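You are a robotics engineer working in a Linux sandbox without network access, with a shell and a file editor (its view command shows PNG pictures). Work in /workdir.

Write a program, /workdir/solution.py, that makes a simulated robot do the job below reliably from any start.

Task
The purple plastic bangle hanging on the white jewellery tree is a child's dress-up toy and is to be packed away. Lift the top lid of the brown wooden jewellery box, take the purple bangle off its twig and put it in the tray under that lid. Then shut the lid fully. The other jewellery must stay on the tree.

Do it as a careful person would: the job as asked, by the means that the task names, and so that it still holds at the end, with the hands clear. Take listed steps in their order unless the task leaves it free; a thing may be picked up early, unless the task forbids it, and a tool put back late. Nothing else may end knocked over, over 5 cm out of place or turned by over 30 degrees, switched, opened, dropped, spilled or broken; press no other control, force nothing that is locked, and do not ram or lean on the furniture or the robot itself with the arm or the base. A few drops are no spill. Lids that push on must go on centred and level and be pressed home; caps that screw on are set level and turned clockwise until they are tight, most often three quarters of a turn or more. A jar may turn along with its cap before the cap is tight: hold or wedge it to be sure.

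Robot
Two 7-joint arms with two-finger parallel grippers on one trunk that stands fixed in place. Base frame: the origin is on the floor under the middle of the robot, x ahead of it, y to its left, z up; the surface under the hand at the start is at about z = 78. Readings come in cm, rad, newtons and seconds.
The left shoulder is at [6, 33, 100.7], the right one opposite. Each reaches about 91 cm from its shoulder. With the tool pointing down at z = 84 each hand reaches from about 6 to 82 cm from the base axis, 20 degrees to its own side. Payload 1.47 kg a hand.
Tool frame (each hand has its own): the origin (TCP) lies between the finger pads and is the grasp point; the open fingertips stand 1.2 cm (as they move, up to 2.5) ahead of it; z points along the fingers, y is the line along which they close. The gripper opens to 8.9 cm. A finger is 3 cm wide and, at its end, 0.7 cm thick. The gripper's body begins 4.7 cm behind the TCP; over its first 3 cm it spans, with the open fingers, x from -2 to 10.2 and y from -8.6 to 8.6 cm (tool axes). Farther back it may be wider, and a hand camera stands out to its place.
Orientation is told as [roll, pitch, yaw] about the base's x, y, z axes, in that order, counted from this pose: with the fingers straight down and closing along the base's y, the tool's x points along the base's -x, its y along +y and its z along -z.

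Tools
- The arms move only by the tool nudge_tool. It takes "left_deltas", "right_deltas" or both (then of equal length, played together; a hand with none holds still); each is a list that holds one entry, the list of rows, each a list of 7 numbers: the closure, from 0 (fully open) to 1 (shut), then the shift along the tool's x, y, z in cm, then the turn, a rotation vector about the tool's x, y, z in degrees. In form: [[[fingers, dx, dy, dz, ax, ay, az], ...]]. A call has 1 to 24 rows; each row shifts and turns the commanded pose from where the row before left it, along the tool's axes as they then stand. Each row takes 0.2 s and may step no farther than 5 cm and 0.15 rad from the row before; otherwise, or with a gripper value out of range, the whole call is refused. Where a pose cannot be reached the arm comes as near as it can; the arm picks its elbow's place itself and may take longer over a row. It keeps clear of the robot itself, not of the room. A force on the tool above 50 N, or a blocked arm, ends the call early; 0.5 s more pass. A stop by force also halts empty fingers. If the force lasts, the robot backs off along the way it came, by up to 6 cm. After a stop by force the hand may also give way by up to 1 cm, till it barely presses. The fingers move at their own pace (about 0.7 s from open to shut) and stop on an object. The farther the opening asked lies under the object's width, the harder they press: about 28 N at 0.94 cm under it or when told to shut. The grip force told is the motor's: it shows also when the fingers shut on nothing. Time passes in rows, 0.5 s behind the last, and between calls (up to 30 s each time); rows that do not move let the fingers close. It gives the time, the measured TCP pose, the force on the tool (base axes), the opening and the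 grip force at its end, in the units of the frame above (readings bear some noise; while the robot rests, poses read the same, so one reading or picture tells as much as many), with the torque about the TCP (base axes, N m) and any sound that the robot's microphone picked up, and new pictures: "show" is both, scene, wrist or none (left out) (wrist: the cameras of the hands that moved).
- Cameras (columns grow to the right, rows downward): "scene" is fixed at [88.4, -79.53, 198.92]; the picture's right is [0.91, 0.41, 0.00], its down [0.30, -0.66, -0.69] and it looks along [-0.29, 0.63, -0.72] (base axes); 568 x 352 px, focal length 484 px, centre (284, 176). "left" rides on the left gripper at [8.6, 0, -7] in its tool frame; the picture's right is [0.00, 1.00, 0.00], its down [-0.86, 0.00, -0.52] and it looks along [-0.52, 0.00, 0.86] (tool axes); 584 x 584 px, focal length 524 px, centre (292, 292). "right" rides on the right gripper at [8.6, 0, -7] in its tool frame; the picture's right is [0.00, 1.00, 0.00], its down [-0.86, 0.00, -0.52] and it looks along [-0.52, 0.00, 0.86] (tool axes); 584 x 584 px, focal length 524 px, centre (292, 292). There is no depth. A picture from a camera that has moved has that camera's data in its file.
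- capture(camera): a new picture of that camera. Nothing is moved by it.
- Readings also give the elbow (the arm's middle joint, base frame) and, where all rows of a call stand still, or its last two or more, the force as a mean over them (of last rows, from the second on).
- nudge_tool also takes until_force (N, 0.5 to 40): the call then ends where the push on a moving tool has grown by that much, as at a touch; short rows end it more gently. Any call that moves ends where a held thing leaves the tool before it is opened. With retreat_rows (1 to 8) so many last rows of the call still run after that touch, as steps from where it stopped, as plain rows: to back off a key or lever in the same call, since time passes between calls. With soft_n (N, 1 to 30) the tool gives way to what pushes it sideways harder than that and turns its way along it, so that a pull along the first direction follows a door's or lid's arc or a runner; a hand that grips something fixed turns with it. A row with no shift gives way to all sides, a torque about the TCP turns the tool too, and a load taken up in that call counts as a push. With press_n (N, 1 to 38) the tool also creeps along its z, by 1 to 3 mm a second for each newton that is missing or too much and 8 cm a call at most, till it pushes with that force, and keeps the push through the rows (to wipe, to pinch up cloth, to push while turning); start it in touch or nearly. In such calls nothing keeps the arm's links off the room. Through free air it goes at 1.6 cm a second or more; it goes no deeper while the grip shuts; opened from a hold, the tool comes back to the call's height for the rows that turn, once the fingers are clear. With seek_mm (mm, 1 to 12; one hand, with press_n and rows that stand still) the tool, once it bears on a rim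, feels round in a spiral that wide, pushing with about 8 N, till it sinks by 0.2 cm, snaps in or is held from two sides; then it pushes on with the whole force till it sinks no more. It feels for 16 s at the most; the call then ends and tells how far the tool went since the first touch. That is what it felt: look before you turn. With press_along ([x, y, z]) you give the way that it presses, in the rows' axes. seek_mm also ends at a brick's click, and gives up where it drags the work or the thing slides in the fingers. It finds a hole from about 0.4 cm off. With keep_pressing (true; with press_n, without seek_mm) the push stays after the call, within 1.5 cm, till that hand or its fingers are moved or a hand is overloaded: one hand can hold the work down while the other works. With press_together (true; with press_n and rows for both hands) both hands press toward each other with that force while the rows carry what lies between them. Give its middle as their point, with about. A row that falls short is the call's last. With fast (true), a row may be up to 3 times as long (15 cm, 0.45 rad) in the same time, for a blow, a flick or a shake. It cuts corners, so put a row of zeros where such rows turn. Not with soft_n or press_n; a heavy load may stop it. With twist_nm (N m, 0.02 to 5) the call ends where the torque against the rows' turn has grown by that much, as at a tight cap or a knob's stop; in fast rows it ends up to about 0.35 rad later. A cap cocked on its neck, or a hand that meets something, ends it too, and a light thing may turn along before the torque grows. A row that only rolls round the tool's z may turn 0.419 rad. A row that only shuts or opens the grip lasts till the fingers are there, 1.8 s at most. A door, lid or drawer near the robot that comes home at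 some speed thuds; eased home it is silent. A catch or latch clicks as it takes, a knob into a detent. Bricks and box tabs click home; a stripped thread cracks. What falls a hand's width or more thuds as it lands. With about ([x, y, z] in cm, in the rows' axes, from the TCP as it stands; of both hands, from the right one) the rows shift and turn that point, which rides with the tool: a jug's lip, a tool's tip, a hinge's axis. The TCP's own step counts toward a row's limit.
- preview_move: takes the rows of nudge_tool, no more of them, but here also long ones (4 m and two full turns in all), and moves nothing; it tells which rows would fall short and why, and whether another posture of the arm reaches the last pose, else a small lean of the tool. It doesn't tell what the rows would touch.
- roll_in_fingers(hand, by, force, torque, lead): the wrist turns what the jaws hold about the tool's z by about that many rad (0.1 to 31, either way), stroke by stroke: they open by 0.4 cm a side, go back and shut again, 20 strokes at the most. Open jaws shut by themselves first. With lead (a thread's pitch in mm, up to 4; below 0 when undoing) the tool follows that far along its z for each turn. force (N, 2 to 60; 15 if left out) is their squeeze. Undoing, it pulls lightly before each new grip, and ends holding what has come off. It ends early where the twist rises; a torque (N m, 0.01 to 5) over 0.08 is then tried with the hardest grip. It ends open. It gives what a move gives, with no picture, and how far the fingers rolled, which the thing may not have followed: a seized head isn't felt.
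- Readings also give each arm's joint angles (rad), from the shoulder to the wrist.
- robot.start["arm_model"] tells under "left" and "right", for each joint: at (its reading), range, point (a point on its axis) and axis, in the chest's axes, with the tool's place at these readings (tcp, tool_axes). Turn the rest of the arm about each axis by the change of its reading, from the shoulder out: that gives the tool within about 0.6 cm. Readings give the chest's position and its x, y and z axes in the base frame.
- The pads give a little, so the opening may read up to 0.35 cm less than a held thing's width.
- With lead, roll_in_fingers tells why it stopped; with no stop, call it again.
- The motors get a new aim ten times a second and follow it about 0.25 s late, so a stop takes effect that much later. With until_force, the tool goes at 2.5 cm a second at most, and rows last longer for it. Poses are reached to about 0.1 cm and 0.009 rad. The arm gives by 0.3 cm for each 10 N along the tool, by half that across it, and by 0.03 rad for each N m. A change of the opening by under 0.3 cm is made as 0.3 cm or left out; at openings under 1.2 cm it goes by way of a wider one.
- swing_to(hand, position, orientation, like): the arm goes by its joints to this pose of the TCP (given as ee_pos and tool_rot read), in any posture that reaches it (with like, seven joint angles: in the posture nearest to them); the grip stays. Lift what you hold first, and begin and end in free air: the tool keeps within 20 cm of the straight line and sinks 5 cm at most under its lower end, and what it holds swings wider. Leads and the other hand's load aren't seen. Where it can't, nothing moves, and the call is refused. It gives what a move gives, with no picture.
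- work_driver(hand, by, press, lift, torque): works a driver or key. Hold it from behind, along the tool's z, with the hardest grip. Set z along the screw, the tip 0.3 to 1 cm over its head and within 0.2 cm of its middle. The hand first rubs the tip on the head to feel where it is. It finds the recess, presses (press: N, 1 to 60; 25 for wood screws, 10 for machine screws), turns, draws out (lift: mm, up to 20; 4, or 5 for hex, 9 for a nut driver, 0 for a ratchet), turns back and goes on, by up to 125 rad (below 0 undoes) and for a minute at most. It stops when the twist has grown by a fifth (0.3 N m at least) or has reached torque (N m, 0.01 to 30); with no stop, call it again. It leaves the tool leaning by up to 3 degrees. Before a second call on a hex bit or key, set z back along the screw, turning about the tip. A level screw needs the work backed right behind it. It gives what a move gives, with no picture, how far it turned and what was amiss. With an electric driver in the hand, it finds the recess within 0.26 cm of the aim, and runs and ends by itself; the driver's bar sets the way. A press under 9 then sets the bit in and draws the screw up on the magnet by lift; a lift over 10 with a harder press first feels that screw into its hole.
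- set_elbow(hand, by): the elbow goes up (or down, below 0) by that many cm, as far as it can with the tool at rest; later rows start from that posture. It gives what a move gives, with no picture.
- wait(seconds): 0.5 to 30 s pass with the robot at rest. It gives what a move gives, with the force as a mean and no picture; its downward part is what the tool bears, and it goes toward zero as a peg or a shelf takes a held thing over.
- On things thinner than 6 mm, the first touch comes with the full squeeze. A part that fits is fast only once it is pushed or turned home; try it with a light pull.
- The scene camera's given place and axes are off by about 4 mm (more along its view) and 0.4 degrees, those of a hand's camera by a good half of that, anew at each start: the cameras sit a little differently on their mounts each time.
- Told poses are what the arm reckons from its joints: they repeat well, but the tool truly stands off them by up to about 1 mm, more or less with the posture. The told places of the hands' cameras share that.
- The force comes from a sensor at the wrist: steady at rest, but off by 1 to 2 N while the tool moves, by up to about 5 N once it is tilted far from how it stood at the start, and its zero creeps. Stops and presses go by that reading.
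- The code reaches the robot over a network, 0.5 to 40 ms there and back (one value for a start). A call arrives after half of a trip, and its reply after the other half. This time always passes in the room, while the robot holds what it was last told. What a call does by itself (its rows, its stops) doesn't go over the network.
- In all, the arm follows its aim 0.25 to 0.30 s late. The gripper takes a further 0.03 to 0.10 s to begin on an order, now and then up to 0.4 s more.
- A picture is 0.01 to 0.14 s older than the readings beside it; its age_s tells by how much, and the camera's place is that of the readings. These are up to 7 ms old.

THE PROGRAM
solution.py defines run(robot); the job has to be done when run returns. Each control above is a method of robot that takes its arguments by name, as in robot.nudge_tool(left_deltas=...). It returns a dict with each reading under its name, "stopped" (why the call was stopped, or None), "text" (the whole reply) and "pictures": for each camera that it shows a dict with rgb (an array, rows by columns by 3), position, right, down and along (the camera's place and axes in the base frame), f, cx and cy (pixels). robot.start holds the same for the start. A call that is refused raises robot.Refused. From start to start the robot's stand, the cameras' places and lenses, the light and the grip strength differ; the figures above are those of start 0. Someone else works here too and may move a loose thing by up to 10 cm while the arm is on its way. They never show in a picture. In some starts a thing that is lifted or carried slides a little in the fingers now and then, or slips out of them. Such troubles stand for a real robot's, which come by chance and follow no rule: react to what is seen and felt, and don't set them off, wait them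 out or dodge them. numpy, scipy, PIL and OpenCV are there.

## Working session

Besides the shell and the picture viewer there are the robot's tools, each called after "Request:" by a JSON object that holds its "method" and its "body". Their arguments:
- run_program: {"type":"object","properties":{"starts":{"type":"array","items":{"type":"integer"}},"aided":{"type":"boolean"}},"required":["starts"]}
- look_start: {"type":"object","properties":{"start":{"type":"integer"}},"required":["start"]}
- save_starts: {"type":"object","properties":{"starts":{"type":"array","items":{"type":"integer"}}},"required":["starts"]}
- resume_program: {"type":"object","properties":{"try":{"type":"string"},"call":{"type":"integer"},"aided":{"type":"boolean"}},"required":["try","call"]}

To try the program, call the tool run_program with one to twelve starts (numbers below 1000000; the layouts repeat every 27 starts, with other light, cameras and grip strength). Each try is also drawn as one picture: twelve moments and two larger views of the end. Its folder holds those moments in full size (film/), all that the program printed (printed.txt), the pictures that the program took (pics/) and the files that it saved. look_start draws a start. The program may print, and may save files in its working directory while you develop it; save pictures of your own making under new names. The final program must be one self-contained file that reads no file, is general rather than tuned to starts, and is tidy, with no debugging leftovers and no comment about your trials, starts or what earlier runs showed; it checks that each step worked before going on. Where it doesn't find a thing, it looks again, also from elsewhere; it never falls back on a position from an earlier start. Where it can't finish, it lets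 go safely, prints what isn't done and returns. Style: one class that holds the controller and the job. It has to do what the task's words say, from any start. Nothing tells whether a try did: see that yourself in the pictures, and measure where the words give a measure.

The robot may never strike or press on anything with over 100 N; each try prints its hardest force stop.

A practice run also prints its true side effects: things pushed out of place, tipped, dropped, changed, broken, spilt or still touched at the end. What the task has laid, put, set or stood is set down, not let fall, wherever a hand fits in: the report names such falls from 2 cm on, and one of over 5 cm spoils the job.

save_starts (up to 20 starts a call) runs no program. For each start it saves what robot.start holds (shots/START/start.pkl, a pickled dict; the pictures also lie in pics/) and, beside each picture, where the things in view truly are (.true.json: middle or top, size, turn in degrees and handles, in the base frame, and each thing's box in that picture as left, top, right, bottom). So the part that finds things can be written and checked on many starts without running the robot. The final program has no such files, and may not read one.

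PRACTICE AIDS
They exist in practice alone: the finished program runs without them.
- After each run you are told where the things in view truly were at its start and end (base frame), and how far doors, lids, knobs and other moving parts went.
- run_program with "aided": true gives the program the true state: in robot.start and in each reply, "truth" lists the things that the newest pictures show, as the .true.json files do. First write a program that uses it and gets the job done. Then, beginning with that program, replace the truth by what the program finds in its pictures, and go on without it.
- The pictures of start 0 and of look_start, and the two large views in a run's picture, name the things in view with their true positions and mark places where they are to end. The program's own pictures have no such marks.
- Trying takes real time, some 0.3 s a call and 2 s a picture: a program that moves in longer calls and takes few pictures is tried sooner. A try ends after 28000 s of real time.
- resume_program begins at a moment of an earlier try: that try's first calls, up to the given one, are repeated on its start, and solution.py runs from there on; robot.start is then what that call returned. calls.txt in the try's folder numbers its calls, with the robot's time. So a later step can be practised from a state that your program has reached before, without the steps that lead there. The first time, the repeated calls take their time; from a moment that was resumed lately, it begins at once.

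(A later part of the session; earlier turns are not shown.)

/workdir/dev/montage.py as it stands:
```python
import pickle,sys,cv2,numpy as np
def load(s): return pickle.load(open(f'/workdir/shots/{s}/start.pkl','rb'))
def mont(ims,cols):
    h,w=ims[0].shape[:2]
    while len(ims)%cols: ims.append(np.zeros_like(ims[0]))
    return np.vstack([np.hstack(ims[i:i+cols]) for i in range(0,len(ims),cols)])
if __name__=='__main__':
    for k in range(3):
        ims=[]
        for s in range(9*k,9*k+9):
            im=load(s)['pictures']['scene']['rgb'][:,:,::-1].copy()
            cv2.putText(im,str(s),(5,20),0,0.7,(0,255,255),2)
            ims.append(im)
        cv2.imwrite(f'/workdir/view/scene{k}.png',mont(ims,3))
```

```bash
cd /workdir; cat > dev/truth.py <<'E'
import json,pickle,sys
def truth(s):
    d={}
    for c in ('scene','left','right'):
        for t in json.load(open(f'/workdir/shots/{s}/pics/000_{c}.true.json'))['things']:
            d.setdefault(t['name'],t)
    return d
if __name__=='__main__':
  for s in range(40):
    d=truth(s); st=pickle.load(open(f'/workdir/shots/{s}/start.pkl','rb'))
    b=d.get('purple bangle',{}); x=d.get('jewellery box',{}); l=d.get('jewellery box lid',{}); t=d.get('top tray of the jewellery box',{})
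    print(s,'B',b.get('centre'),b.get('size'),b.get('yaw'),b.get('tilt'),'| box',x.get('centre'),x.get('size'),x.get('yaw'),'h',l.get('handles'),l.get('shut_open'),t.get('top'),t.get('size'),t.get('yaw'),len(d))
  print(truth(1))
  for s in range(0,40,4):
    st=pickle.load(open(f'/workdir/shots/{s}/start.pkl','rb'))
    print(s,st['left_ee_pos'],st['right_ee_pos'],st['chest position'],st['pictures']['scene']['position'],st['pictures']['scene']['f'],st['pictures']['left']['f'],st['pictures']['right']['f'],st['pictures']['left']['rgb'].shape)
E
python3 dev/truth.py
```

```text
0 B [82.4, 16.7, 109.0] [7.1, 1.2, 7.1] -113.0 1 | box [44.0, -9.0, 84.2] [24.0, 15.0, 12.4] -90.0 h [[35.6, -9.0, 90.9]] [0.0, 98.0] [44.0, -9.0, 87.4] [22.0, 13.0] -90.0 6
1 B [87.4, 11.7, 109.0] [7.1, 1.2, 7.1] -113.0 1 | box None None None h [[40.6, -14.0, 90.9]] [0.0, 98.0] [49.0, -14.0, 87.4] [22.0, 13.0] -90.0 3
2 B [82.4, 11.7, 109.0] [7.1, 1.2, 7.1] -113.0 1 | box [44.0, -14.0, 84.2] [24.0, 15.0, 12.4] -90.0 h [[35.6, -14.0, 90.9]] [0.0, 98.0] [44.0, -14.0, 87.4] [22.0, 13.0] -90.0 5
3 B [82.4, 16.7, 109.0] [7.1, 1.2, 7.1] -113.0 1 | box [44.0, -9.0, 84.2] [24.0, 15.0, 12.4] -90.0 h [[35.6, -9.0, 90.9]] [0.0, 98.0] [44.0, -9.0, 87.4] [22.0, 13.0] -90.0 5
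4 B [87.4, 11.7, 109.0] [7.1, 1.2, 7.1] -113.0 1 | box None None None h [[40.6, -14.0, 90.9]] [0.0, 98.0] [49.0, -14.0, 87.4] [22.0, 13.0] -90.0 4
5 B [82.4, 11.7, 109.0] [7.1, 1.2, 7.1] -113.0 1 | box [44.0, -14.0, 84.2] [24.0, 15.0, 12.4] -90.0 h [[35.6, -14.0, 90.9]] [0.0, 98.0] [44.0, -14.0, 87.4] [22.0, 13.0] -90.0 5
6 B [82.4, 16.7, 109.0] [7.1, 1.2, 7.1] -113.0 1 | box None None None h [[35.6, -9.0, 90.9]] [0.0, 98.0] [44.0, -9.0, 87.4] [22.0, 13.0] -90.0 3
7 B [87.4, 11.7, 109.0] [7.1, 1.2, 7.1] -113.0 1 | box None None None h [[40.6, -14.0, 90.9]] [0.0, 98.0] [49.0, -14.0, 87.4] [22.0, 13.0] -90.0 3
8 B [82.4, 11.7, 109.0] [7.1, 1.2, 7.1] -113.0 1 | box [44.0, -14.0, 84.2] [24.0, 15.0, 12.4] -90.0 h [[35.6, -14.0, 90.9]] [0.0, 98.0] [44.0, -14.0, 87.4] [22.0, 13.0] -90.0 5
9 B [82.4, 16.7, 109.0] [7.1, 1.2, 7.1] -113.0 1 | box None None None h [[35.6, -9.0, 90.9]] [0.0, 98.0] [44.0, -9.0, 87.4] [22.0, 13.0] -90.0 4
10 B [87.4, 11.7, 109.0] [7.1, 1.2, 7.1] -113.0 1 | box None None None h [[40.6, -14.0, 90.9]] [0.0, 98.0] [49.0, -14.0, 87.4] [22.0, 13.0] -90.0 4
11 B [82.4, 11.7, 109.0] [7.1, 1.2, 7.1] -113.0 1 | box [44.0, -14.0, 84.2] [24.0, 15.0, 12.4] -90.0 h [[35.6, -14.0, 90.9]] [0.0, 98.0] [44.0, -14.0, 87.4] [22.0, 13.0] -90.0 5
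12 B [82.4, 16.7, 109.0] [7.1, 1.2, 7.1] -113.0 1 | box [44.0, -9.0, 84.2] [24.0, 15.0, 12.4] -90.0 h [[35.6, -9.0, 90.9]] [0.0, 98.0] [44.0, -9.0, 87.4] [22.0, 13.0] -90.0 5
13 B [87.4, 11.7, 109.0] [7.1, 1.2, 7.1] -113.0 1 | box None None None h [[40.6, -14.0, 90.9]] [0.0, 98.0] [49.0, -14.0, 87.4] [22.0, 13.0] -90.0 3
14 B [82.4, 11.7, 109.0] [7.1, 1.2, 7.1] -113.0 1 | box [44.0, -14.0, 84.2] [24.0, 15.0, 12.4] -90.0 h [[35.6, -14.0, 90.9]] [0.0, 98.0] [44.0, -14.0, 87.4] [22.0, 13.0] -90.0 5
15 B [82.4, 16.7, 109.0] [7.1, 1.2, 7.1] -113.0 1 | box [44.0, -9.0, 84.2] [24.0, 15.0, 12.4] -90.0 h [[35.6, -9.0, 90.9]] [0.0, 98.0] [44.0, -9.0, 87.4] [22.0, 13.0] -90.0 5
16 B [87.4, 11.7, 109.0] [7.1, 1.2, 7.1] -113.0 1 | box None None None h [[40.6, -14.0, 90.9]] [0.0, 98.0] [49.0, -14.0, 87.4] [22.0, 13.0] -90.0 4
17 B [82.4, 11.7, 109.0] [7.1, 1.2, 7.1] -113.0 1 | box [44.0, -14.0, 84.2] [24.0, 15.0, 12.4] -90.0 h [[35.6, -14.0, 90.9]] [0.0, 98.0] [44.0, -14.0, 87.4] [22.0, 13.0] -90.0 5
18 B [82.4, 16.7, 109.0] [7.1, 1.2, 7.1] -113.0 1 | box [44.0, -9.0, 84.2] [24.0, 15.0, 12.4] -90.0 h [[35.6, -9.0, 90.9]] [0.0, 98.0] [44.0, -9.0, 87.4] [22.0, 13.0] -90.0 5
19 B [87.4, 11.7, 109.0] [7.1, 1.2, 7.1] -113.0 1 | box [49.0, -14.0, 84.2] [24.0, 15.0, 12.4] -90.0 h [[40.6, -14.0, 90.9]] [0.0, 98.0] [49.0, -14.0, 87.4] [22.0, 13.0] -90.0 5
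20 B [82.4, 11.7, 109.0] [7.1, 1.2, 7.1] -113.0 1 | box [44.0, -14.0, 84.2] [24.0, 15.0, 12.4] -90.0 h [[35.6, -14.0, 90.9]] [0.0, 98.0] [44.0, -14.0, 87.4] [22.0, 13.0] -90.0 6
21 B [82.4, 11.7, 109.0] [7.1, 1.2, 7.1] -113.0 1 | box [44.0, -14.0, 84.2] [24.0, 15.0, 12.4] -90.0 h [[35.6, -14.0, 90.9]] [0.0, 98.0] [44.0, -14.0, 87.4] [22.0, 13.0] -90.0 5
22 B [82.4, 11.7, 109.0] [7.1, 1.2, 7.1] -113.0 1 | box None None None h [[35.6, -14.0, 90.9]] [0.0, 98.0] [44.0, -14.0, 87.4] [22.0, 13.0] -90.0 3
23 B [82.4, 11.7, 109.0] [7.1, 1.2, 7.1] -113.0 1 | box [44.0, -14.0, 84.2] [24.0, 15.0, 12.4] -90.0 h [[35.6, -14.0, 90.9]] [0.0, 98.0] [44.0, -14.0, 87.4] [22.0, 13.0] -90.0 5
24 B [82.4, 11.7, 109.0] [7.1, 1.2, 7.1] -113.0 1 | box None None None h [[35.6, -14.0, 90.9]] [0.0, 98.0] [44.0, -14.0, 87.4] [22.0, 13.0] -90.0 3
25 B [82.4, 11.7, 109.0] [7.1, 1.2, 7.1] -113.0 1 | box None None None h [[35.6, -14.0, 90.9]] [0.0, 98.0] [44.0, -14.0, 87.4] [22.0, 13.0] -90.0 3
26 B [82.4, 11.7, 109.0] [7.1, 1.2, 7.1] -113.0 1 | box [44.0, -14.0, 84.2] [24.0, 15.0, 12.4] -90.0 h [[35.6, -14.0, 90.9]] [0.0, 98.0] [44.0, -14.0, 87.4] [22.0, 13.0] -90.0 5
27 B [82.4, 16.7, 109.0] [7.1, 1.2, 7.1] -113.0 1 | box None None None h [[35.6, -9.0, 90.9]] [0.0, 98.0] [44.0, -9.0, 87.4] [22.0, 13.0] -90.0 3
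28 B [87.4, 11.7, 109.0] [7.1, 1.2, 7.1] -113.0 1 | box None None None h [[40.6, -14.0, 90.9]] [0.0, 98.0] [49.0, -14.0, 87.4] [22.0, 13.0] -90.0 4
29 B [82.4, 11.7, 109.0] [7.1, 1.2, 7.1] -113.0 1 | box [44.0, -14.0, 84.2] [24.0, 15.0, 12.4] -90.0 h [[35.6, -14.0, 90.9]] [0.0, 98.0] [44.0, -14.0, 87.4] [22.0, 13.0] -90.0 10
30 B [82.4, 16.7, 109.0] [7.1, 1.2, 7.1] -113.0 1 | box [44.0, -9.0, 84.2] [24.0, 15.0, 12.4] -90.0 h [[35.6, -9.0, 90.9]] [0.0, 98.0] [44.0, -9.0, 87.4] [22.0, 13.0] -90.0 5
31 B [87.4, 11.7, 109.0] [7.1, 1.2, 7.1] -113.0 1 | box [49.0, -14.0, 84.2] [24.0, 15.0, 12.4] -90.0 h [[40.6, -14.0, 90.9]] [0.0, 98.0] [49.0, -14.0, 87.4] [22.0, 13.0] -90.0 6
32 B [82.4, 11.7, 109.0] [7.1, 1.2, 7.1] -113.0 1 | box [44.0, -14.0, 84.2] [24.0, 15.0, 12.4] -90.0 h [[35.6, -14.0, 90.9]] [0.0, 98.0] [44.0, -14.0, 87.4] [22.0, 13.0] -90.0 5
33 B [82.4, 16.7, 109.0] [7.1, 1.2, 7.1] -113.0 1 | box None None None h [[35.6, -9.0, 90.9]] [0.0, 98.0] [44.0, -9.0, 87.4] [22.0, 13.0] -90.0 3
34 B [87.4, 11.7, 109.0] [7.1, 1.2, 7.1] -113.0 1 | box None None None h [[40.6, -14.0, 90.9]] [0.0, 98.0] [49.0, -14.0, 87.4] [22.0, 13.0] -90.0 4
35 B [82.4, 11.7, 109.0] [7.1, 1.2, 7.1] -113.0 1 | box None None None h [[35.6, -14.0, 90.9]] [0.0, 98.0] [44.0, -14.0, 87.4] [22.0, 13.0] -90.0 3
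36 B [82.4, 16.7, 109.0] [7.1, 1.2, 7.1] -113.0 1 | box [44.0, -9.0, 84.2] [24.0, 15.0, 12.4] -90.0 h [[35.6, -9.0, 90.9]] [0.0, 98.0] [44.0, -9.0, 87.4] [22.0, 13.0] -90.0 5
37 B [87.4, 11.7, 109.0] [7.1, 1.2, 7.1] -113.0 1 | box [49.0, -14.0, 84.2] [24.0, 15.0, 12.4] -90.0 h [[40.6, -14.0, 90.9]] [0.0, 98.0] [49.0, -14.0, 87.4] [22.0, 13.0] -90.0 5
38 B [82.4, 11.7, 109.0] [7.1, 1.2, 7.1] -113.0 1 | box None None None h [[35.6, -14.0, 90.9]] [0.0, 98.0] [44.0, -14.0, 87.4] [22.0, 13.0] -90.0 3
39 B [82.4, 16.7, 109.0] [7.1, 1.2, 7.1] -113.0 1 | box [44.0, -9.0, 84.2] [24.0, 15.0, 12.4] -90.0 h [[35.6, -9.0, 90.9]] [0.0, 98.0] [44.0, -9.0, 87.4] [22.0, 13.0] -90.0 5
{'jewellery box lid': {'name': 'jewellery box lid', 'centre': [49.0, -14.0, 90.9], 'handles': [[40.6, -14.0, 90.9]], 'moves': 'turns', 'axis': [0.0, 1.0, 0.0], 'pivot': [56.6, -14.0, 90.4], 'now': -0.0, 'shut_open': [0.0, 98.0], 'box': [263, 214, 321, 277]}, 'purple bangle': {'name': 'purple bangle', 'centre': [87.4, 11.7, 109.0], 'size': [7.1, 1.2, 7.1], 'yaw': -113.0, 'tilt': 1, 'foot_top_z': [105.5, 112.6], 'box': [368, 132, 373, 151]}, 'top tray of the jewellery box': {'name': 'top tray of the jewellery box', 'top': [49.0, -14.0, 87.4], 'size': [22.0, 13.0], 'yaw': -90.0}}
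0 [37.39, 11.59, 121.1] [35.79, -15.93, 123.27] [-0.01, -0.01, 100.71] [ 88.4  -79.53 198.92] 483.6 524.5 524.5 (584, 584, 3)
4 [30.25, 10.62, 126.65] [31.49, -23.34, 124.6] [0.01, -0.0, 100.71] [ 95.28  42.25 175.28] 407.3 524.5 524.5 (584, 584, 3)
8 [37.49, 11.3, 123.37] [34.84, -17.85, 127.12] [0.0, -0.01, 100.69] [ 94.81  16.99 184.97] 358.7 524.5 524.5 (584, 584, 3)
12 [35.87, 15.71, 121.07] [34.91, -17.76, 124.56] [0.0, 0.01, 100.7] [ 75.19  57.12 175.58] 483.6 524.5 524.5 (584, 584, 3)
16 [38.27, 8.15, 121.14] [25.49, -19.47, 131.34] [-0.01, 0.0, 100.7] [ 88.61 -69.23 163.24] 466.2 524.5 524.5 (584, 584, 3)
20 [37.84, 9.86, 121.12] [33.74, -19.87, 121.14] [-0.01, -0.0, 100.69] [ 69.58 -71.9  167.52] 444.5 524.5 524.5 (584, 584, 3)
24 [37.26, 12.08, 121.11] [25.77, -19.04, 132.66] [0.01, -0.02, 100.7] [ 71.81 -64.27 174.71] 458.4 524.5 524.5 (584, 584, 3)
28 [38.15, 8.78, 121.14] [28.27, -15.07, 127.71] [0.02, 0.0, 100.7] [ 84.29 -64.11 171.5 ] 464.7 524.5 524.5 (584, 584, 3)
32 [31.07, 7.81, 124.85] [31.81, -22.84, 123.95] [0.02, -0.01, 100.72] [ 95.    43.76 170.65] 445.6 524.5 524.5 (584, 584, 3)
36 [35.84, 15.8, 125.1] [36.11, -15.14, 125.42] [0.0, -0.0, 100.71] [ 61.88 -63.34 173.85] 443.3 524.5 524.5 (584, 584, 3)
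```

```bash
cd /workdir; python3 -c "
import sys; sys.path.insert(0,'dev')
from truth import truth
names={}
for s in range(40):
    for k,v in truth(s).items():
        if k not in names: names[k]=(s,v)
for k,v in names.items(): print(v)
"
cat > dev/m2.py <<'E'
import sys; sys.path.insert(0,'/workdir/dev')
from montage import *
for cam in ('right','left'):
    ims=[]
    for s in range(0,24):
        im=load(s)['pictures'][cam]['rgb'][:,:,::-1].copy()
        im=cv2.resize(im,(292,292),interpolation=cv2.INTER_AREA)
        cv2.putText(im,str(s),(5,20),0,0.7,(0,255,255),2)
        ims.append(im)
    cv2.imwrite(f'/workdir/view/{cam}.png',mont(ims,6))
E
python3 dev/m2.py
```

```text
(0, {'name': 'jewellery box lid', 'centre': [44.0, -9.0, 90.9], 'handles': [[35.6, -9.0, 90.9]], 'moves': 'turns', 'axis': [0.0, 1.0, 0.0], 'pivot': [51.6, -9.0, 90.4], 'now': -0.0, 'shut_open': [0.0, 98.0], 'box': [199, 193, 286, 275]})
(0, {'name': 'purple bangle', 'centre': [82.4, 16.7, 109.0], 'size': [7.1, 1.2, 7.1], 'yaw': -113.0, 'tilt': 1, 'foot_top_z': [105.5, 112.6], 'box': [404, 153, 424, 178]})
(0, {'name': 'top tray of the jewellery box', 'top': [44.0, -9.0, 87.4], 'size': [22.0, 13.0], 'yaw': -90.0})
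(0, {'name': 'upper drawer of the jewellery box', 'centre': [42.0, -9.0, 84.1], 'handles': [[34.8, -9.0, 84.9]], 'moves': 'slides', 'axis': [-1.0, 0.0, 0.0], 'now': 0.0, 'shut_open': [0.0, 10.0]})
(0, {'name': 'jewellery box', 'centre': [44.0, -9.0, 84.2], 'size': [24.0, 15.0, 12.4], 'yaw': -90.0, 'tilt': 0, 'foot_top_z': [78.0, 90.4], 'box': [199, 212, 286, 300]})
(0, {'name': 'lower drawer of the jewellery box', 'centre': [42.0, -9.0, 79.9], 'handles': [[34.8, -9.0, 80.7]], 'moves': 'slides', 'axis': [-1.0, 0.0, 0.0], 'now': 0.0, 'shut_open': [0.0, 10.0]})
(29, {'name': 'square pendant chain', 'centre': [86.0, -3.9, 108.8], 'corners': [[86.0, -4.2, 125.3], [86.0, -3.7, 125.3], [86.0, -3.7, 125.3], [86.0, -4.2, 125.3]], 'top_z': 125.9, 'box': [442, 129, 493, 248]})
(29, {'name': 'short chain', 'centre': [81.0, -15.6, 108.2], 'corners': [[81.0, -15.9, 114.5], [81.0, -15.3, 114.5], [81.0, -15.3, 114.5], [81.0, -15.9, 114.5]], 'top_z': 115.1, 'box': [431, 216, 452, 264]})
(29, {'name': 'seed-bead necklace', 'centre': [88.0, -0.5, 111.7], 'corners': [[89.0, 0.4, 104.2], [89.0, 0.4, 104.2], [87.1, -1.5, 104.1], [87.1, -1.5, 103.6]], 'top_z': 121.5, 'box': [460, 137, 494, 210]})
(29, {'name': 'dotted bracelet', 'centre': [82.2, -16.2, 111.5], 'corners': [[84.0, -14.7, 111.7], [82.9, -13.9, 111.7], [80.5, -17.4, 111.2], [81.6, -18.2, 111.2]], 'top_z': 115.2, 'own_corners': [[82.7, -14.3, 113.7], [82.9, -14.0, 112.2], [84.0, -14.7, 112.2], [83.8, -15.0, 113.7]], 'lies_open': 0.32, 'box': [441, 216, 465, 250]})
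(29, {'name': 'heart pendant chain', 'centre': [80.3, -15.6, 102.5], 'corners': [[80.3, -15.8, 114.6], [80.3, -15.3, 114.6], [80.3, -15.3, 114.6], [80.3, -15.8, 114.6]], 'top_z': 115.1, 'box': [415, 216, 447, 294]})
```

View /workdir/view/right.png

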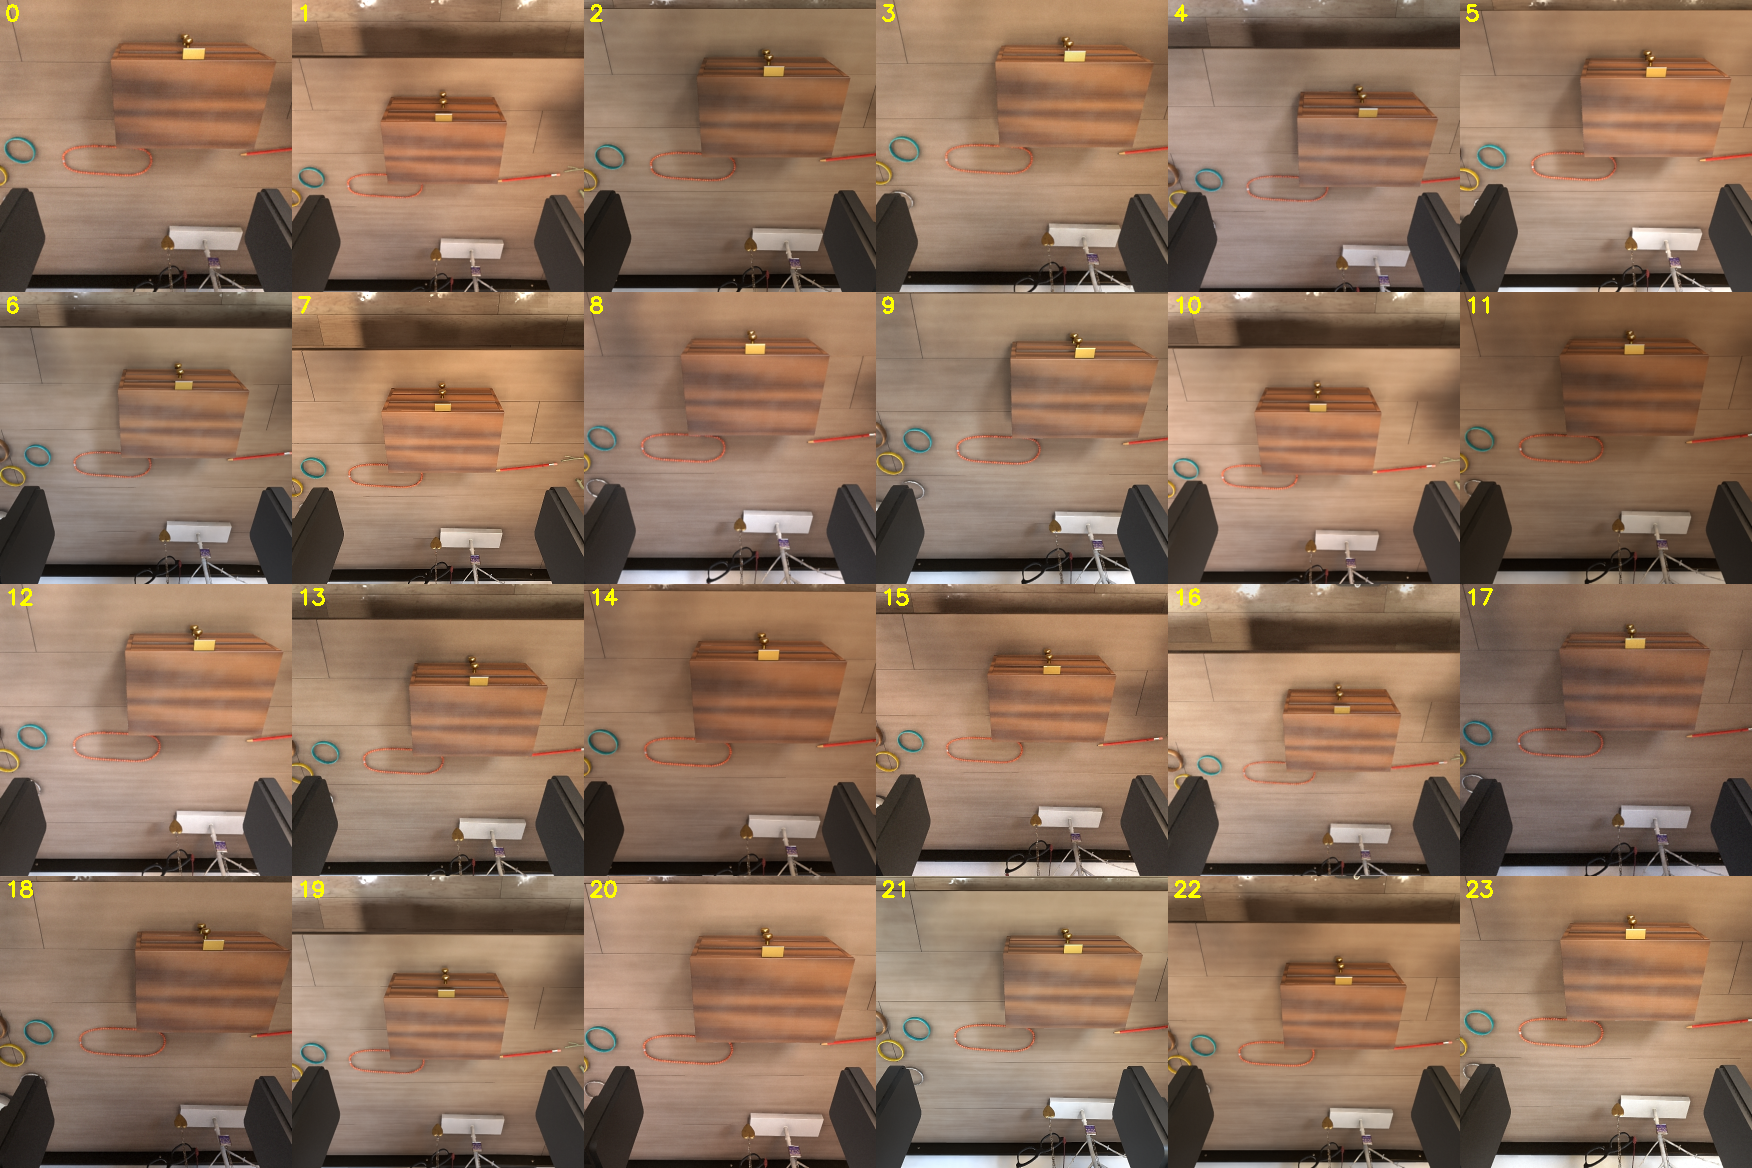

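```bash
cd /workdir; cat > dev/kin.py <<'E'
import numpy as np, pickle
from scipy.spatial.transform import Rotation as Rot
from scipy.optimize import least_squares
R0=np.diag([-1.,1,-1])
def rpy2R(r): return Rot.from_euler('xyz',r).as_matrix()@R0
def R2rpy(R): return Rot.from_matrix(R@R0).as_euler('xyz')
def frame(z,y):
    z=np.array(z,float); z/=np.linalg.norm(z); y=np.array(y,float); y-=z*(y@z); y/=np.linalg.norm(y)
    return np.column_stack([np.cross(y,z),y,z])
class Arm:
    def __init__(s,st,h):
        m=st['arm_model'][h]; s.at=np.array(m['at']); s.rng=np.array(m['range']); c=np.array(st['chest position'])
        s.p=np.array(m['point'])+c; s.a=np.array(m['axis']); s.a/=np.linalg.norm(s.a,axis=1)[:,None]
        s.tcp=np.array(m['tcp'])+c; s.R=np.array(m['tool_axes']).T
    def fk(s,q,full=False):
        R=np.eye(3); t=np.zeros(3); P=[];A=[]
        for i in range(7):
            P.append(R@s.p[i]+t); A.append(R@s.a[i])
            Ri=Rot.from_rotvec(s.a[i]*(q[i]-s.at[i])).as_matrix()
            t=t+R@(s.p[i]-Ri@s.p[i]); R=R@Ri
        if full: return R@s.tcp+t,R@s.R,np.array(P),np.array(A)
        return R@s.tcp+t,R@s.R
    def ik(s,p,R,q0,it=60):
        q=np.array(q0,float)
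        for _ in range(it):
            pp,RR,P,A=s.fk(q,True)
            e=np.r_[p-pp,20*Rot.from_matrix(R@RR.T).as_rotvec()]
            if np.linalg.norm(e)<1e-2: break
            J=np.vstack([np.cross(A,pp-P).T,20*A.T])
            dq=J.T@np.linalg.solve(J@J.T+1.0*np.eye(6),e)
            m=np.abs(dq).max()
            if m>0.3: dq*=0.3/m
            q=np.clip(q+dq,s.rng[:,0],s.rng[:,1])
        return q,np.linalg.norm(e)
def start(s): return pickle.load(open(f'/workdir/shots/{s}/start.pkl','rb'))
if __name__=='__main__':
    np.set_printoptions(precision=2,suppress=True,linewidth=160)
    st=start(0)
    for h in ('left','right'):
        a=Arm(st,h)
        for s in (1,2,4,7):
            t=start(s); p,R=a.fk(t[h+'_joint angles']); print(h,p,t[h+'_ee_pos'],t[h+'_joint angles'])
E
python3 dev/kin.py
```

```text
left [ 37.95   9.53 123.42] [37.97, 9.6, 123.38] [0.731, -0.122, -0.086, 1.388, -0.01, 1.874, -2.499]
left [ 37.75  10.56 121.11] [37.7, 10.54, 121.13] [0.724, -0.188, -0.091, 1.529, -0.016, 1.801, -2.508]
left [ 30.25  10.62 126.64] [30.25, 10.62, 126.65] [0.75, -0.269, -0.003, 1.422, -0.002, 1.99, -2.395]
left [ 30.49   9.51 129.37] [30.5, 9.55, 129.35] [0.67, -0.168, 0.073, 1.225, 0.016, 2.084, -2.395]
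right [ 28.26 -15.14 129.06] [28.25, -15.14, 129.01] [0.796, -0.349, -0.073, 1.401, -0.03, 2.086, -2.431]
right [ 33.08 -20.92 124.69] [33.06, -20.96, 124.65] [1.292, -0.518, -0.492, 1.6, -0.26, 1.993, -2.395]
right [ 31.48 -23.33 124.63] [31.49, -23.34, 124.6] [1.175, -0.574, -0.421, 1.651, -0.25, 2.014, -2.431]
right [ 28.32 -14.97 130.5 ] [28.29, -15.03, 130.5] [0.831, -0.302, -0.096, 1.304, -0.035, 2.138, -2.421]
```

```bash
cd /workdir; cat > dev/base.py <<'E'
import numpy as np, cv2, pickle
from scipy.spatial.transform import Rotation as Rot
np.set_printoptions(precision=2,suppress=True,linewidth=200)
R0=np.diag([-1.,1,-1])
def rpy2R(r): return Rot.from_euler('xyz',r).as_matrix()@R0
def R2rpy(R): return Rot.from_matrix(R@R0).as_euler('xyz')
def unit(v): v=np.array(v,float); return v/np.linalg.norm(v)
def frame(z,y):
    z=unit(z); y=np.array(y,float); y=unit(y-z*(y@z))
    return np.column_stack([np.cross(y,z),y,z])
def aim(yaw,pitch):
    yaw=np.radians(yaw); pitch=np.radians(pitch)
    return frame([np.cos(yaw)*np.cos(pitch),np.sin(yaw)*np.cos(pitch),np.sin(pitch)],[-np.sin(yaw),np.cos(yaw),0])
class B:
    def __init__(s,robot):
        s.r=robot; s.last=robot.start; s.grip={'left':0.,'right':0.}; s.n=0
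    def pose(s,h): return np.array(s.last[h+'_ee_pos']),rpy2R(s.last[h+'_tool_rot'])
    def rows(s,h,poses,step=4.5,turn=0.14,grip=None):
        p,R=s.pose(h); rows=[]
        g=s.grip[h] if grip is None else grip
        for q,Q in poses:
            q=np.array(q,float)
            rv=Rot.from_matrix(R.T@Q).as_rotvec()
            n=max(1,int(np.ceil(max(np.linalg.norm(q-p)/step,np.linalg.norm(rv)/turn))))
            d=(q-p)/n; dR=Rot.from_rotvec(rv/n).as_matrix()
            for i in range(n):
                rows.append([g,*map(float,R.T@d),*map(float,np.degrees(rv/n))]); R=R@dR
            p=q
        return rows
    def path(s,h,poses,step=4.5,turn=0.14,grip=None,**kw):
        rows=s.rows(h,poses,step,turn,grip)
        if grip is not None: s.grip[h]=grip
        for i in range(0,len(rows),24):
            s.last=s.r.nudge_tool(**{h+'_deltas':[rows[i:i+24]]},**kw)
            if s.last['stopped']: break
        p,R=s.pose(h); q,Q=poses[-1]
        print(h,'to',np.array(q),'err',p-q,np.degrees(Rot.from_matrix(R@Q.T).as_rotvec()),'F',s.last[h+'_contact_force'],'gap',s.last[h+'_finger_gap'],'q',s.last[h+'_joint angles'],'stop',s.last['stopped'])
        return s.last
    def move(s,h,p,R,**kw): return s.path(h,[(p,R)],**kw)
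    def snap(s,c,name=None):
        r=s.r.capture(camera=c); pic=r['pictures'][c]
        s.n+=1; name=name or f'{s.n:02d}_{c}'
        pickle.dump((pic,r.get('truth')),open(f'p_{name}.pkl','wb'))
        return pic
E
cat dev/base.py > solution.py; cat >> solution.py <<'E'
def run(robot):
    b=B(robot)
    T={t['name']:t for t in robot.start['truth']} if isinstance(robot.start['truth'],list) else robot.start['truth']
    print(T)
    c=np.array([82.4,16.7,109.0])
    for yaw,pitch,d,dz in ((-23,-25,25,0),(-23,-15,12,0),(-55,-20,14,0),(5,-20,14,0),(-23,-45,12,2)):
        R=aim(yaw,pitch)
        b.move('left',c-R[:,2]*d+[0,0,dz],R)
        b.snap('left')
    print(b.last['text'])
    b.snap('scene')
    R=aim(0,-60)
    b.move('right',[30,-9,100],R); b.snap('right')
    R=aim(0,-35)
    b.move('right',[30,-9,96],R); b.snap('right')
    b.snap('scene')
E
```

```text
(no output)
```

Request:
{"method": "run_program", "body": {"starts": [0], "aided": true}}

```text
start 0: the program ran to its end; ended at 13 s after 16 calls; force stops 0; side effects: none; picture: runs/003_start0/film.png
truly, at the start (base frame, cm): jewellery box lid middle [44.0, -9.0, 90.9], turned to -0.0 degrees (shut 0.0, open 98.0); purple bangle middle [82.4, 16.7, 109.0], turned -113.0 degrees; top tray of the jewellery box top [44.0, -9.0, 87.4], turned -90.0 degrees; upper drawer of the jewellery box middle [42.0, -9.0, 84.1], slid to 0.0 (shut 0.0, open 10.0); jewellery box middle [44.0, -9.0, 84.2], turned -90.0 degrees; lower drawer of the jewellery box middle [42.0, -9.0, 79.9], slid to 0.0 (shut 0.0, open 10.0)
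truly, at the end (base frame, cm): jewellery box lid middle [44.0, -9.0, 90.9], turned to -0.0 degrees (shut 0.0, open 98.0); purple bangle middle [82.4, 16.7, 109.0], turned -113.0 degrees; upper drawer of the jewellery box middle [42.0, -9.0, 84.1], slid to 0.0 (shut 0.0, open 10.0); bangle middle [41.8, -4.5, 83.8], turned -90.0 degrees; jewellery box middle [44.0, -9.0, 84.2], turned -90.0 degrees; lower drawer of the jewellery box middle [42.0, -9.0, 79.9], slid to 0.0 (shut 0.0, open 10.0); seed-bead necklace middle [88.0, 4.5, 111.7]; necklace clasp middle [87.3, 3.8, 108.5], turned -100.0 degrees; square pendant chain middle [86.0, 1.1, 108.8]; bracelet clasp middle [83.3, -9.5, 113.0], turned -125.0 degrees; dotted bracelet middle [82.2, -11.2, 111.5], its own corners [[82.7, -9.3, 113.7], [82.9, -9.0, 112.2], [84.0, -9.7, 112.2], [83.8, -10.0, 113.7]], 32% lying open; short chain middle [81.0, -10.6, 108.2]; heart pendant chain middle [80.3, -10.6, 102.5]; leather cord middle [91.1, -12.0, 112.3]; square pendant middle [85.9, 1.1, 89.7], turned -90.0 degrees; chevron bracelet middle [105.0, 13.2, 98.9], its own corners [[106.7, 13.5, 97.0], [105.9, 13.8, 95.9], [105.5, 12.5, 95.8], [106.3, 12.2, 96.9]], 36% lying open
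truly, parts that move: jewellery box lid turns from 0 (shut) to 98 (open) degrees: -0 at the start, -0 to -0 on the way, -0 at the end; upper drawer of the jewellery box slides from 0 (shut) to 100 (open) mm: 0 at the start, 0 to 0 on the way, 0 at the end; lower drawer of the jewellery box slides from 0 (shut) to 100 (open) mm: 0 at the start, 0 to 0 on the way, 0 at the end
awer of the jewellery box', 'centre': [42.0, -9.0, 84.1], 'handles': [[34.8, -9.0, 84.9]], 'moves': 'slides', 'axis': [-1.0, 0.0, 0.0], 'now': 0.0, 'shut_open': [0.0, 10.0]}, 'jewellery box': {'name': 'jewellery box', 'centre': [44.0, -9.0, 84.2], 'size': [24.0, 15.0, 12.4], 'yaw': -90.0, 'tilt': 0, 'foot_top_z': [78.0, 90.4]}, 'lower drawer of the jewellery box': {'name': 'lower drawer of the jewellery box', 'centre': [42.0, -9.0, 79.9], 'handles': [[34.8, -9.0, 80.7]], 'moves': 'slides', 'axis': [-1.0, 0.0, 0.0], 'now': 0.0, 'shut_open': [0.0, 10.0]}}
left to [ 61.54  25.55 119.57] err [0.02 0.12 0.03] [ 0.21 -0.06  0.26] F [-2.9, -1.7, 3.7] gap 8.88 q [1.178, -0.56, -1.004, 2.239, -0.604, 0.133, -3.025] stop None
left to [ 71.73  21.23 112.11] err [-0.05 -0.2  -0.03] [-0.22  0.09 -0.57] F [-3.2, -1.9, 4.2] gap 8.88 q [2.29, -0.37, -2.159, 2.072, -0.536, -0.415, -3.025] stop None
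left to [ 74.85  27.48 113.79] err [-0.73 -1.31 -0.41] [-0.54 -0.83  6.7 ] F [-2.6, -0.6, 4.2] gap 8.88 q [2.777, -0.923, -2.786, 0.639, -2.265, -1.045, -1.326] stop None
left to [ 69.29  15.55 113.79] err [ 0.06  0.19 -0.04] [-0.1  -0.02  0.12] F [-2.9, -3.1, 3.1] gap 8.88 q [2.361, -0.148, -1.997, 1.902, -1.707, 0.473, -1.391] stop None
left to [ 74.59  20.02 119.49] err [ 0.   -0.2   0.09] [-0.33  0.16 -0.34] F [-2.7, -1.5, 2.6] gap 8.88 q [2.332, -0.677, -1.7, 1.372, -0.787, 0.869, -2.972] stop None
clock: 10.0
left_ee_pos: [74.59, 19.82, 119.58]
left_tool_rot: [-0.009, -0.785, -0.401]
left_contact_force: [-2.7, -1.5, 2.6]
left_ft_torque: [0.25, -0.03, 0.24]
left_finger_gap: 8.88
left_gripper_force: 0.0
left_joint angles: [2.332, -0.677, -1.7, 1.372, -0.787, 0.869, -2.972]
left_elbow: [22.8, 43.12, 123.1]
right_ee_pos: [35.8, -15.92, 123.27]
right_tool_rot: [0.0, 0.002, 0.002]
right_contact_force: [0.1, 0.0, 0.0]
right_ft_torque: [0.01, 0.02, 0.0]
right_finger_gap: 8.88
right_gripper_force: 0.0
right_joint angles: [1.23, -0.356, -0.494, 1.557, -0.173, 1.897, -2.435]
right_elbow: [6.41, -39.39, 129.78]
left joints allow a turn about the tool's z of: [0.175, -6.283]
chest position: [-0.01, -0.0, 100.71]
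chest axes: [[1.0, 0.0, 0.0], [0.0, 1.0, 0.0], [0.0, 0.0, 1.0]]
right to [ 30  -9 100] err [-0.01 -0.01  0.02] [-0.25  0.21 -0.14] F [0.0, -0.2, 0.6] gap 8.88 q [1.143, -0.709, -0.089, 2.663, -0.616, 1.012, -1.784] stop None
right to [30 -9 96] err [-0.03  0.08 -0.05] [ 0.46 -0.    0.43] F [0.2, -0.3, 0.8] gap 8.88 q [0.972, -0.71, 0.243, 2.906, -1.082, 0.822, -1.22] stop None
```

```bash
cd /workdir; ls -R runs/003_start0 | head -60; cat runs/003_start0/calls.txt; cat > dev/sheet.py <<'E'
import sys,glob,cv2,numpy as np
sys.path.insert(0,'/workdir/dev')
from montage import mont
out=sys.argv[1]; cols=int(sys.argv[2]); sz=int(sys.argv[3]); ims=[]
for f in sys.argv[4:]:
    im=cv2.imread(f); h,w=im.shape[:2]; k=sz/max(h,w)
    im=cv2.resize(im,None,fx=k,fy=k,interpolation=cv2.INTER_AREA if k<1 else cv2.INTER_CUBIC)
    c=np.zeros((sz,sz,3),np.uint8); c[:im.shape[0],:im.shape[1]]=im[:sz,:sz]
    cv2.putText(c,'/'.join(f.split('/')[-3::2]),(5,15),0,0.45,(0,255,255),1); ims.append(c)
cv2.imwrite(out,mont(ims,cols))
E
python3 dev/sheet.py view/a.png 3 584 runs/003_start0/pics/*.png
```

```text
runs/003_start0:
calls.txt
film
film.png
p_01_left.pkl
p_02_left.pkl
p_03_left.pkl
p_04_left.pkl
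p_05_left.pkl
p_06_scene.pkl
p_07_right.pkl
p_08_right.pkl
p_09_scene.pkl
pics
printed.txt
solution.py

runs/003_start0/film:
00_0s.png
01_0s.png
02_6s.png
03_6s.png
04_6s.png
05_10s.png
06_10s.png
07_13s.png
08_13s.png
09_13s.png
10_13s.png
11_13s.png

runs/003_start0/pics:
000_left.json
000_left.png
000_right.json
000_right.png
000_scene.json
000_scene.png
002_left.json
002_left.png
004_left.json
004_left.png
007_left.json
007_left.png
009_left.json
009_left.png
011_left.json
011_left.png
012_scene.json
012_scene.png
014_right.json
014_right.png
016_right.json
016_right.png
017_scene.json
017_scene.png
1 2.5 s nudge_tool
2 2.5 s capture
3 3.9 s nudge_tool
4 3.9 s capture
5 6.2 s nudge_tool
6 6.2 s capture
7 8.3 s nudge_tool
8 8.3 s capture
9 10.0 s nudge_tool
10 10.0 s capture
11 10.0 s capture
12 11.8 s nudge_tool
13 11.8 s capture
14 13.4 s nudge_tool
15 13.4 s capture
16 13.4 s capture
```

View /workdir/view/a.png

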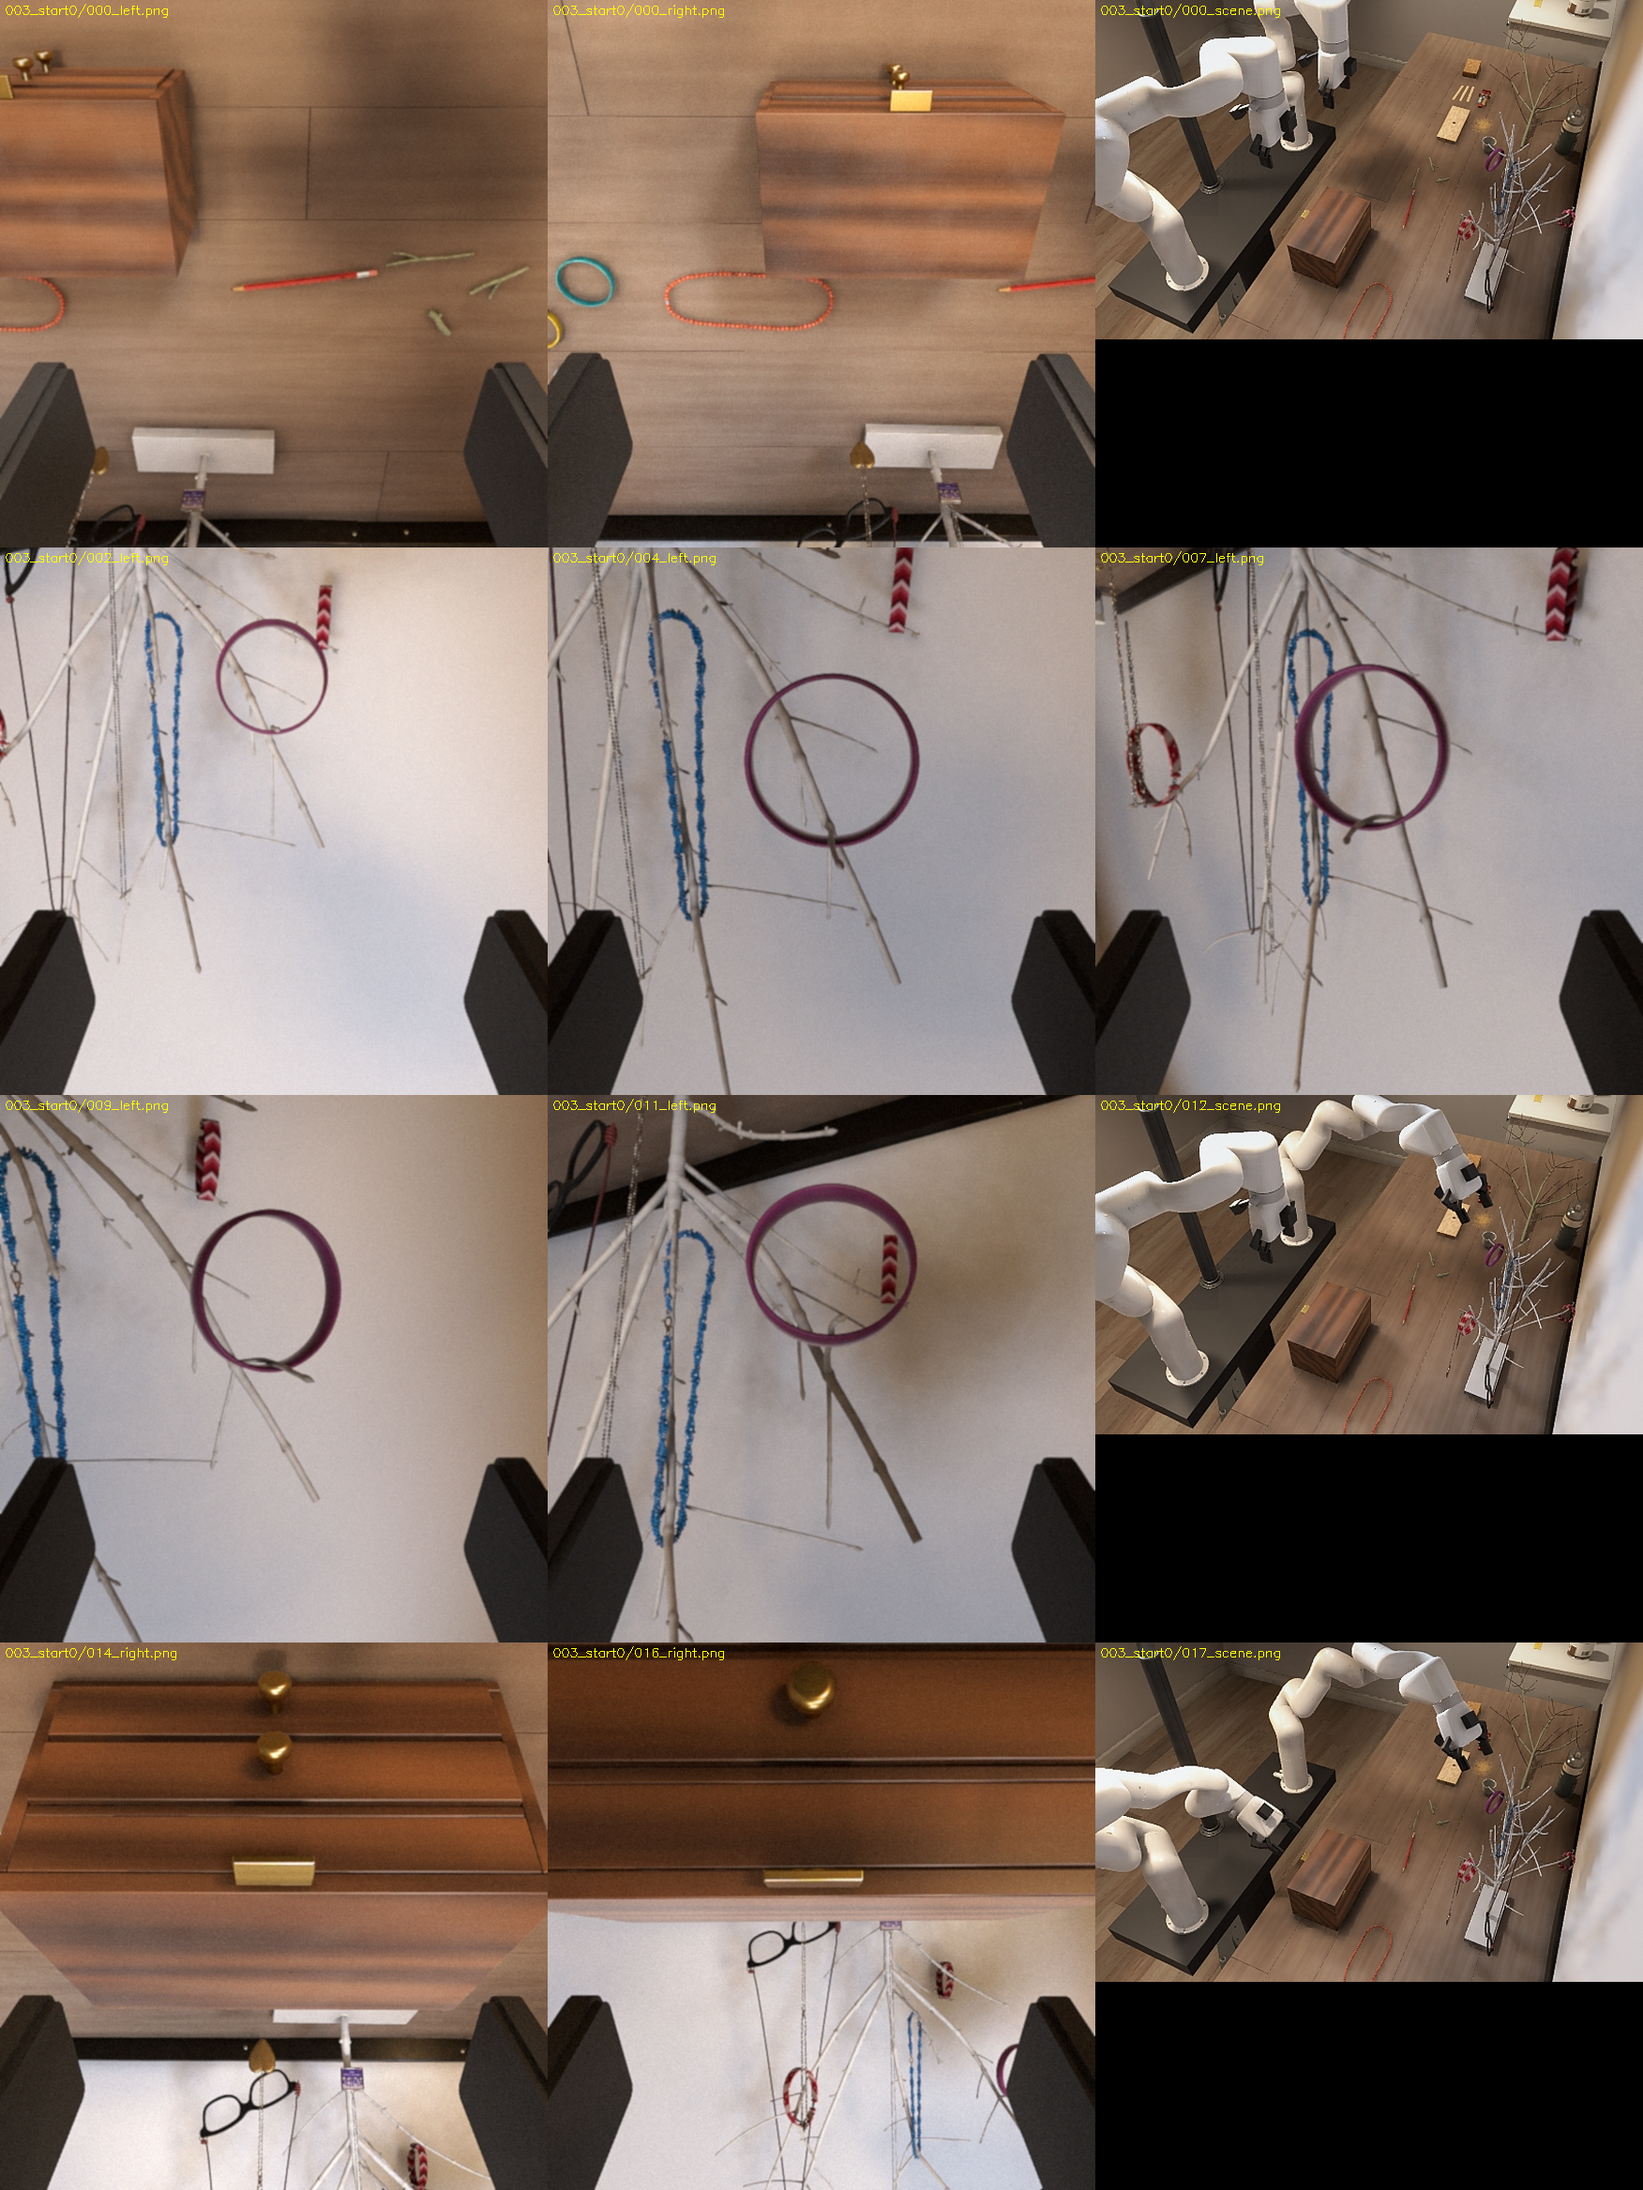

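```bash
cd /workdir; cat > dev/crop.py <<'E'
import cv2,numpy as np
def crop(f,x0,y0,w,k,grid=20):
    im=cv2.imread(f) if isinstance(f,str) else f
    c=cv2.resize(im[y0:y0+w,x0:x0+w],None,fx=k,fy=k,interpolation=cv2.INTER_CUBIC)
    for x in range((x0//grid+1)*grid,x0+w,grid):
        cv2.line(c,(int((x-x0+.5)*k),0),(int((x-x0+.5)*k),8),(0,255,0)); cv2.putText(c,str(x),(int((x-x0)*k)-10,20),0,0.35,(0,120,0))
    for y in range((y0//grid+1)*grid,y0+w,grid):
        cv2.line(c,(0,int((y-y0+.5)*k)),(8,int((y-y0+.5)*k)),(0,255,0)); cv2.putText(c,str(y),(10,int((y-y0)*k)+4),0,0.35,(0,120,0))
    return c
E
python3 -c "
import sys; sys.path.insert(0,'dev')
from crop import *
d='runs/003_start0/pics/'
a=[crop(d+'004_left.png',200,170,200,3),crop(d+'007_left.png',200,150,200,3),crop(d+'009_left.png',180,150,200,3),crop(d+'011_left.png',200,130,200,3)]
cv2.imwrite('view/a.png',np.vstack([np.hstack(a[:2]),np.hstack(a[2:])]))
"
```

```text
(no output)
```

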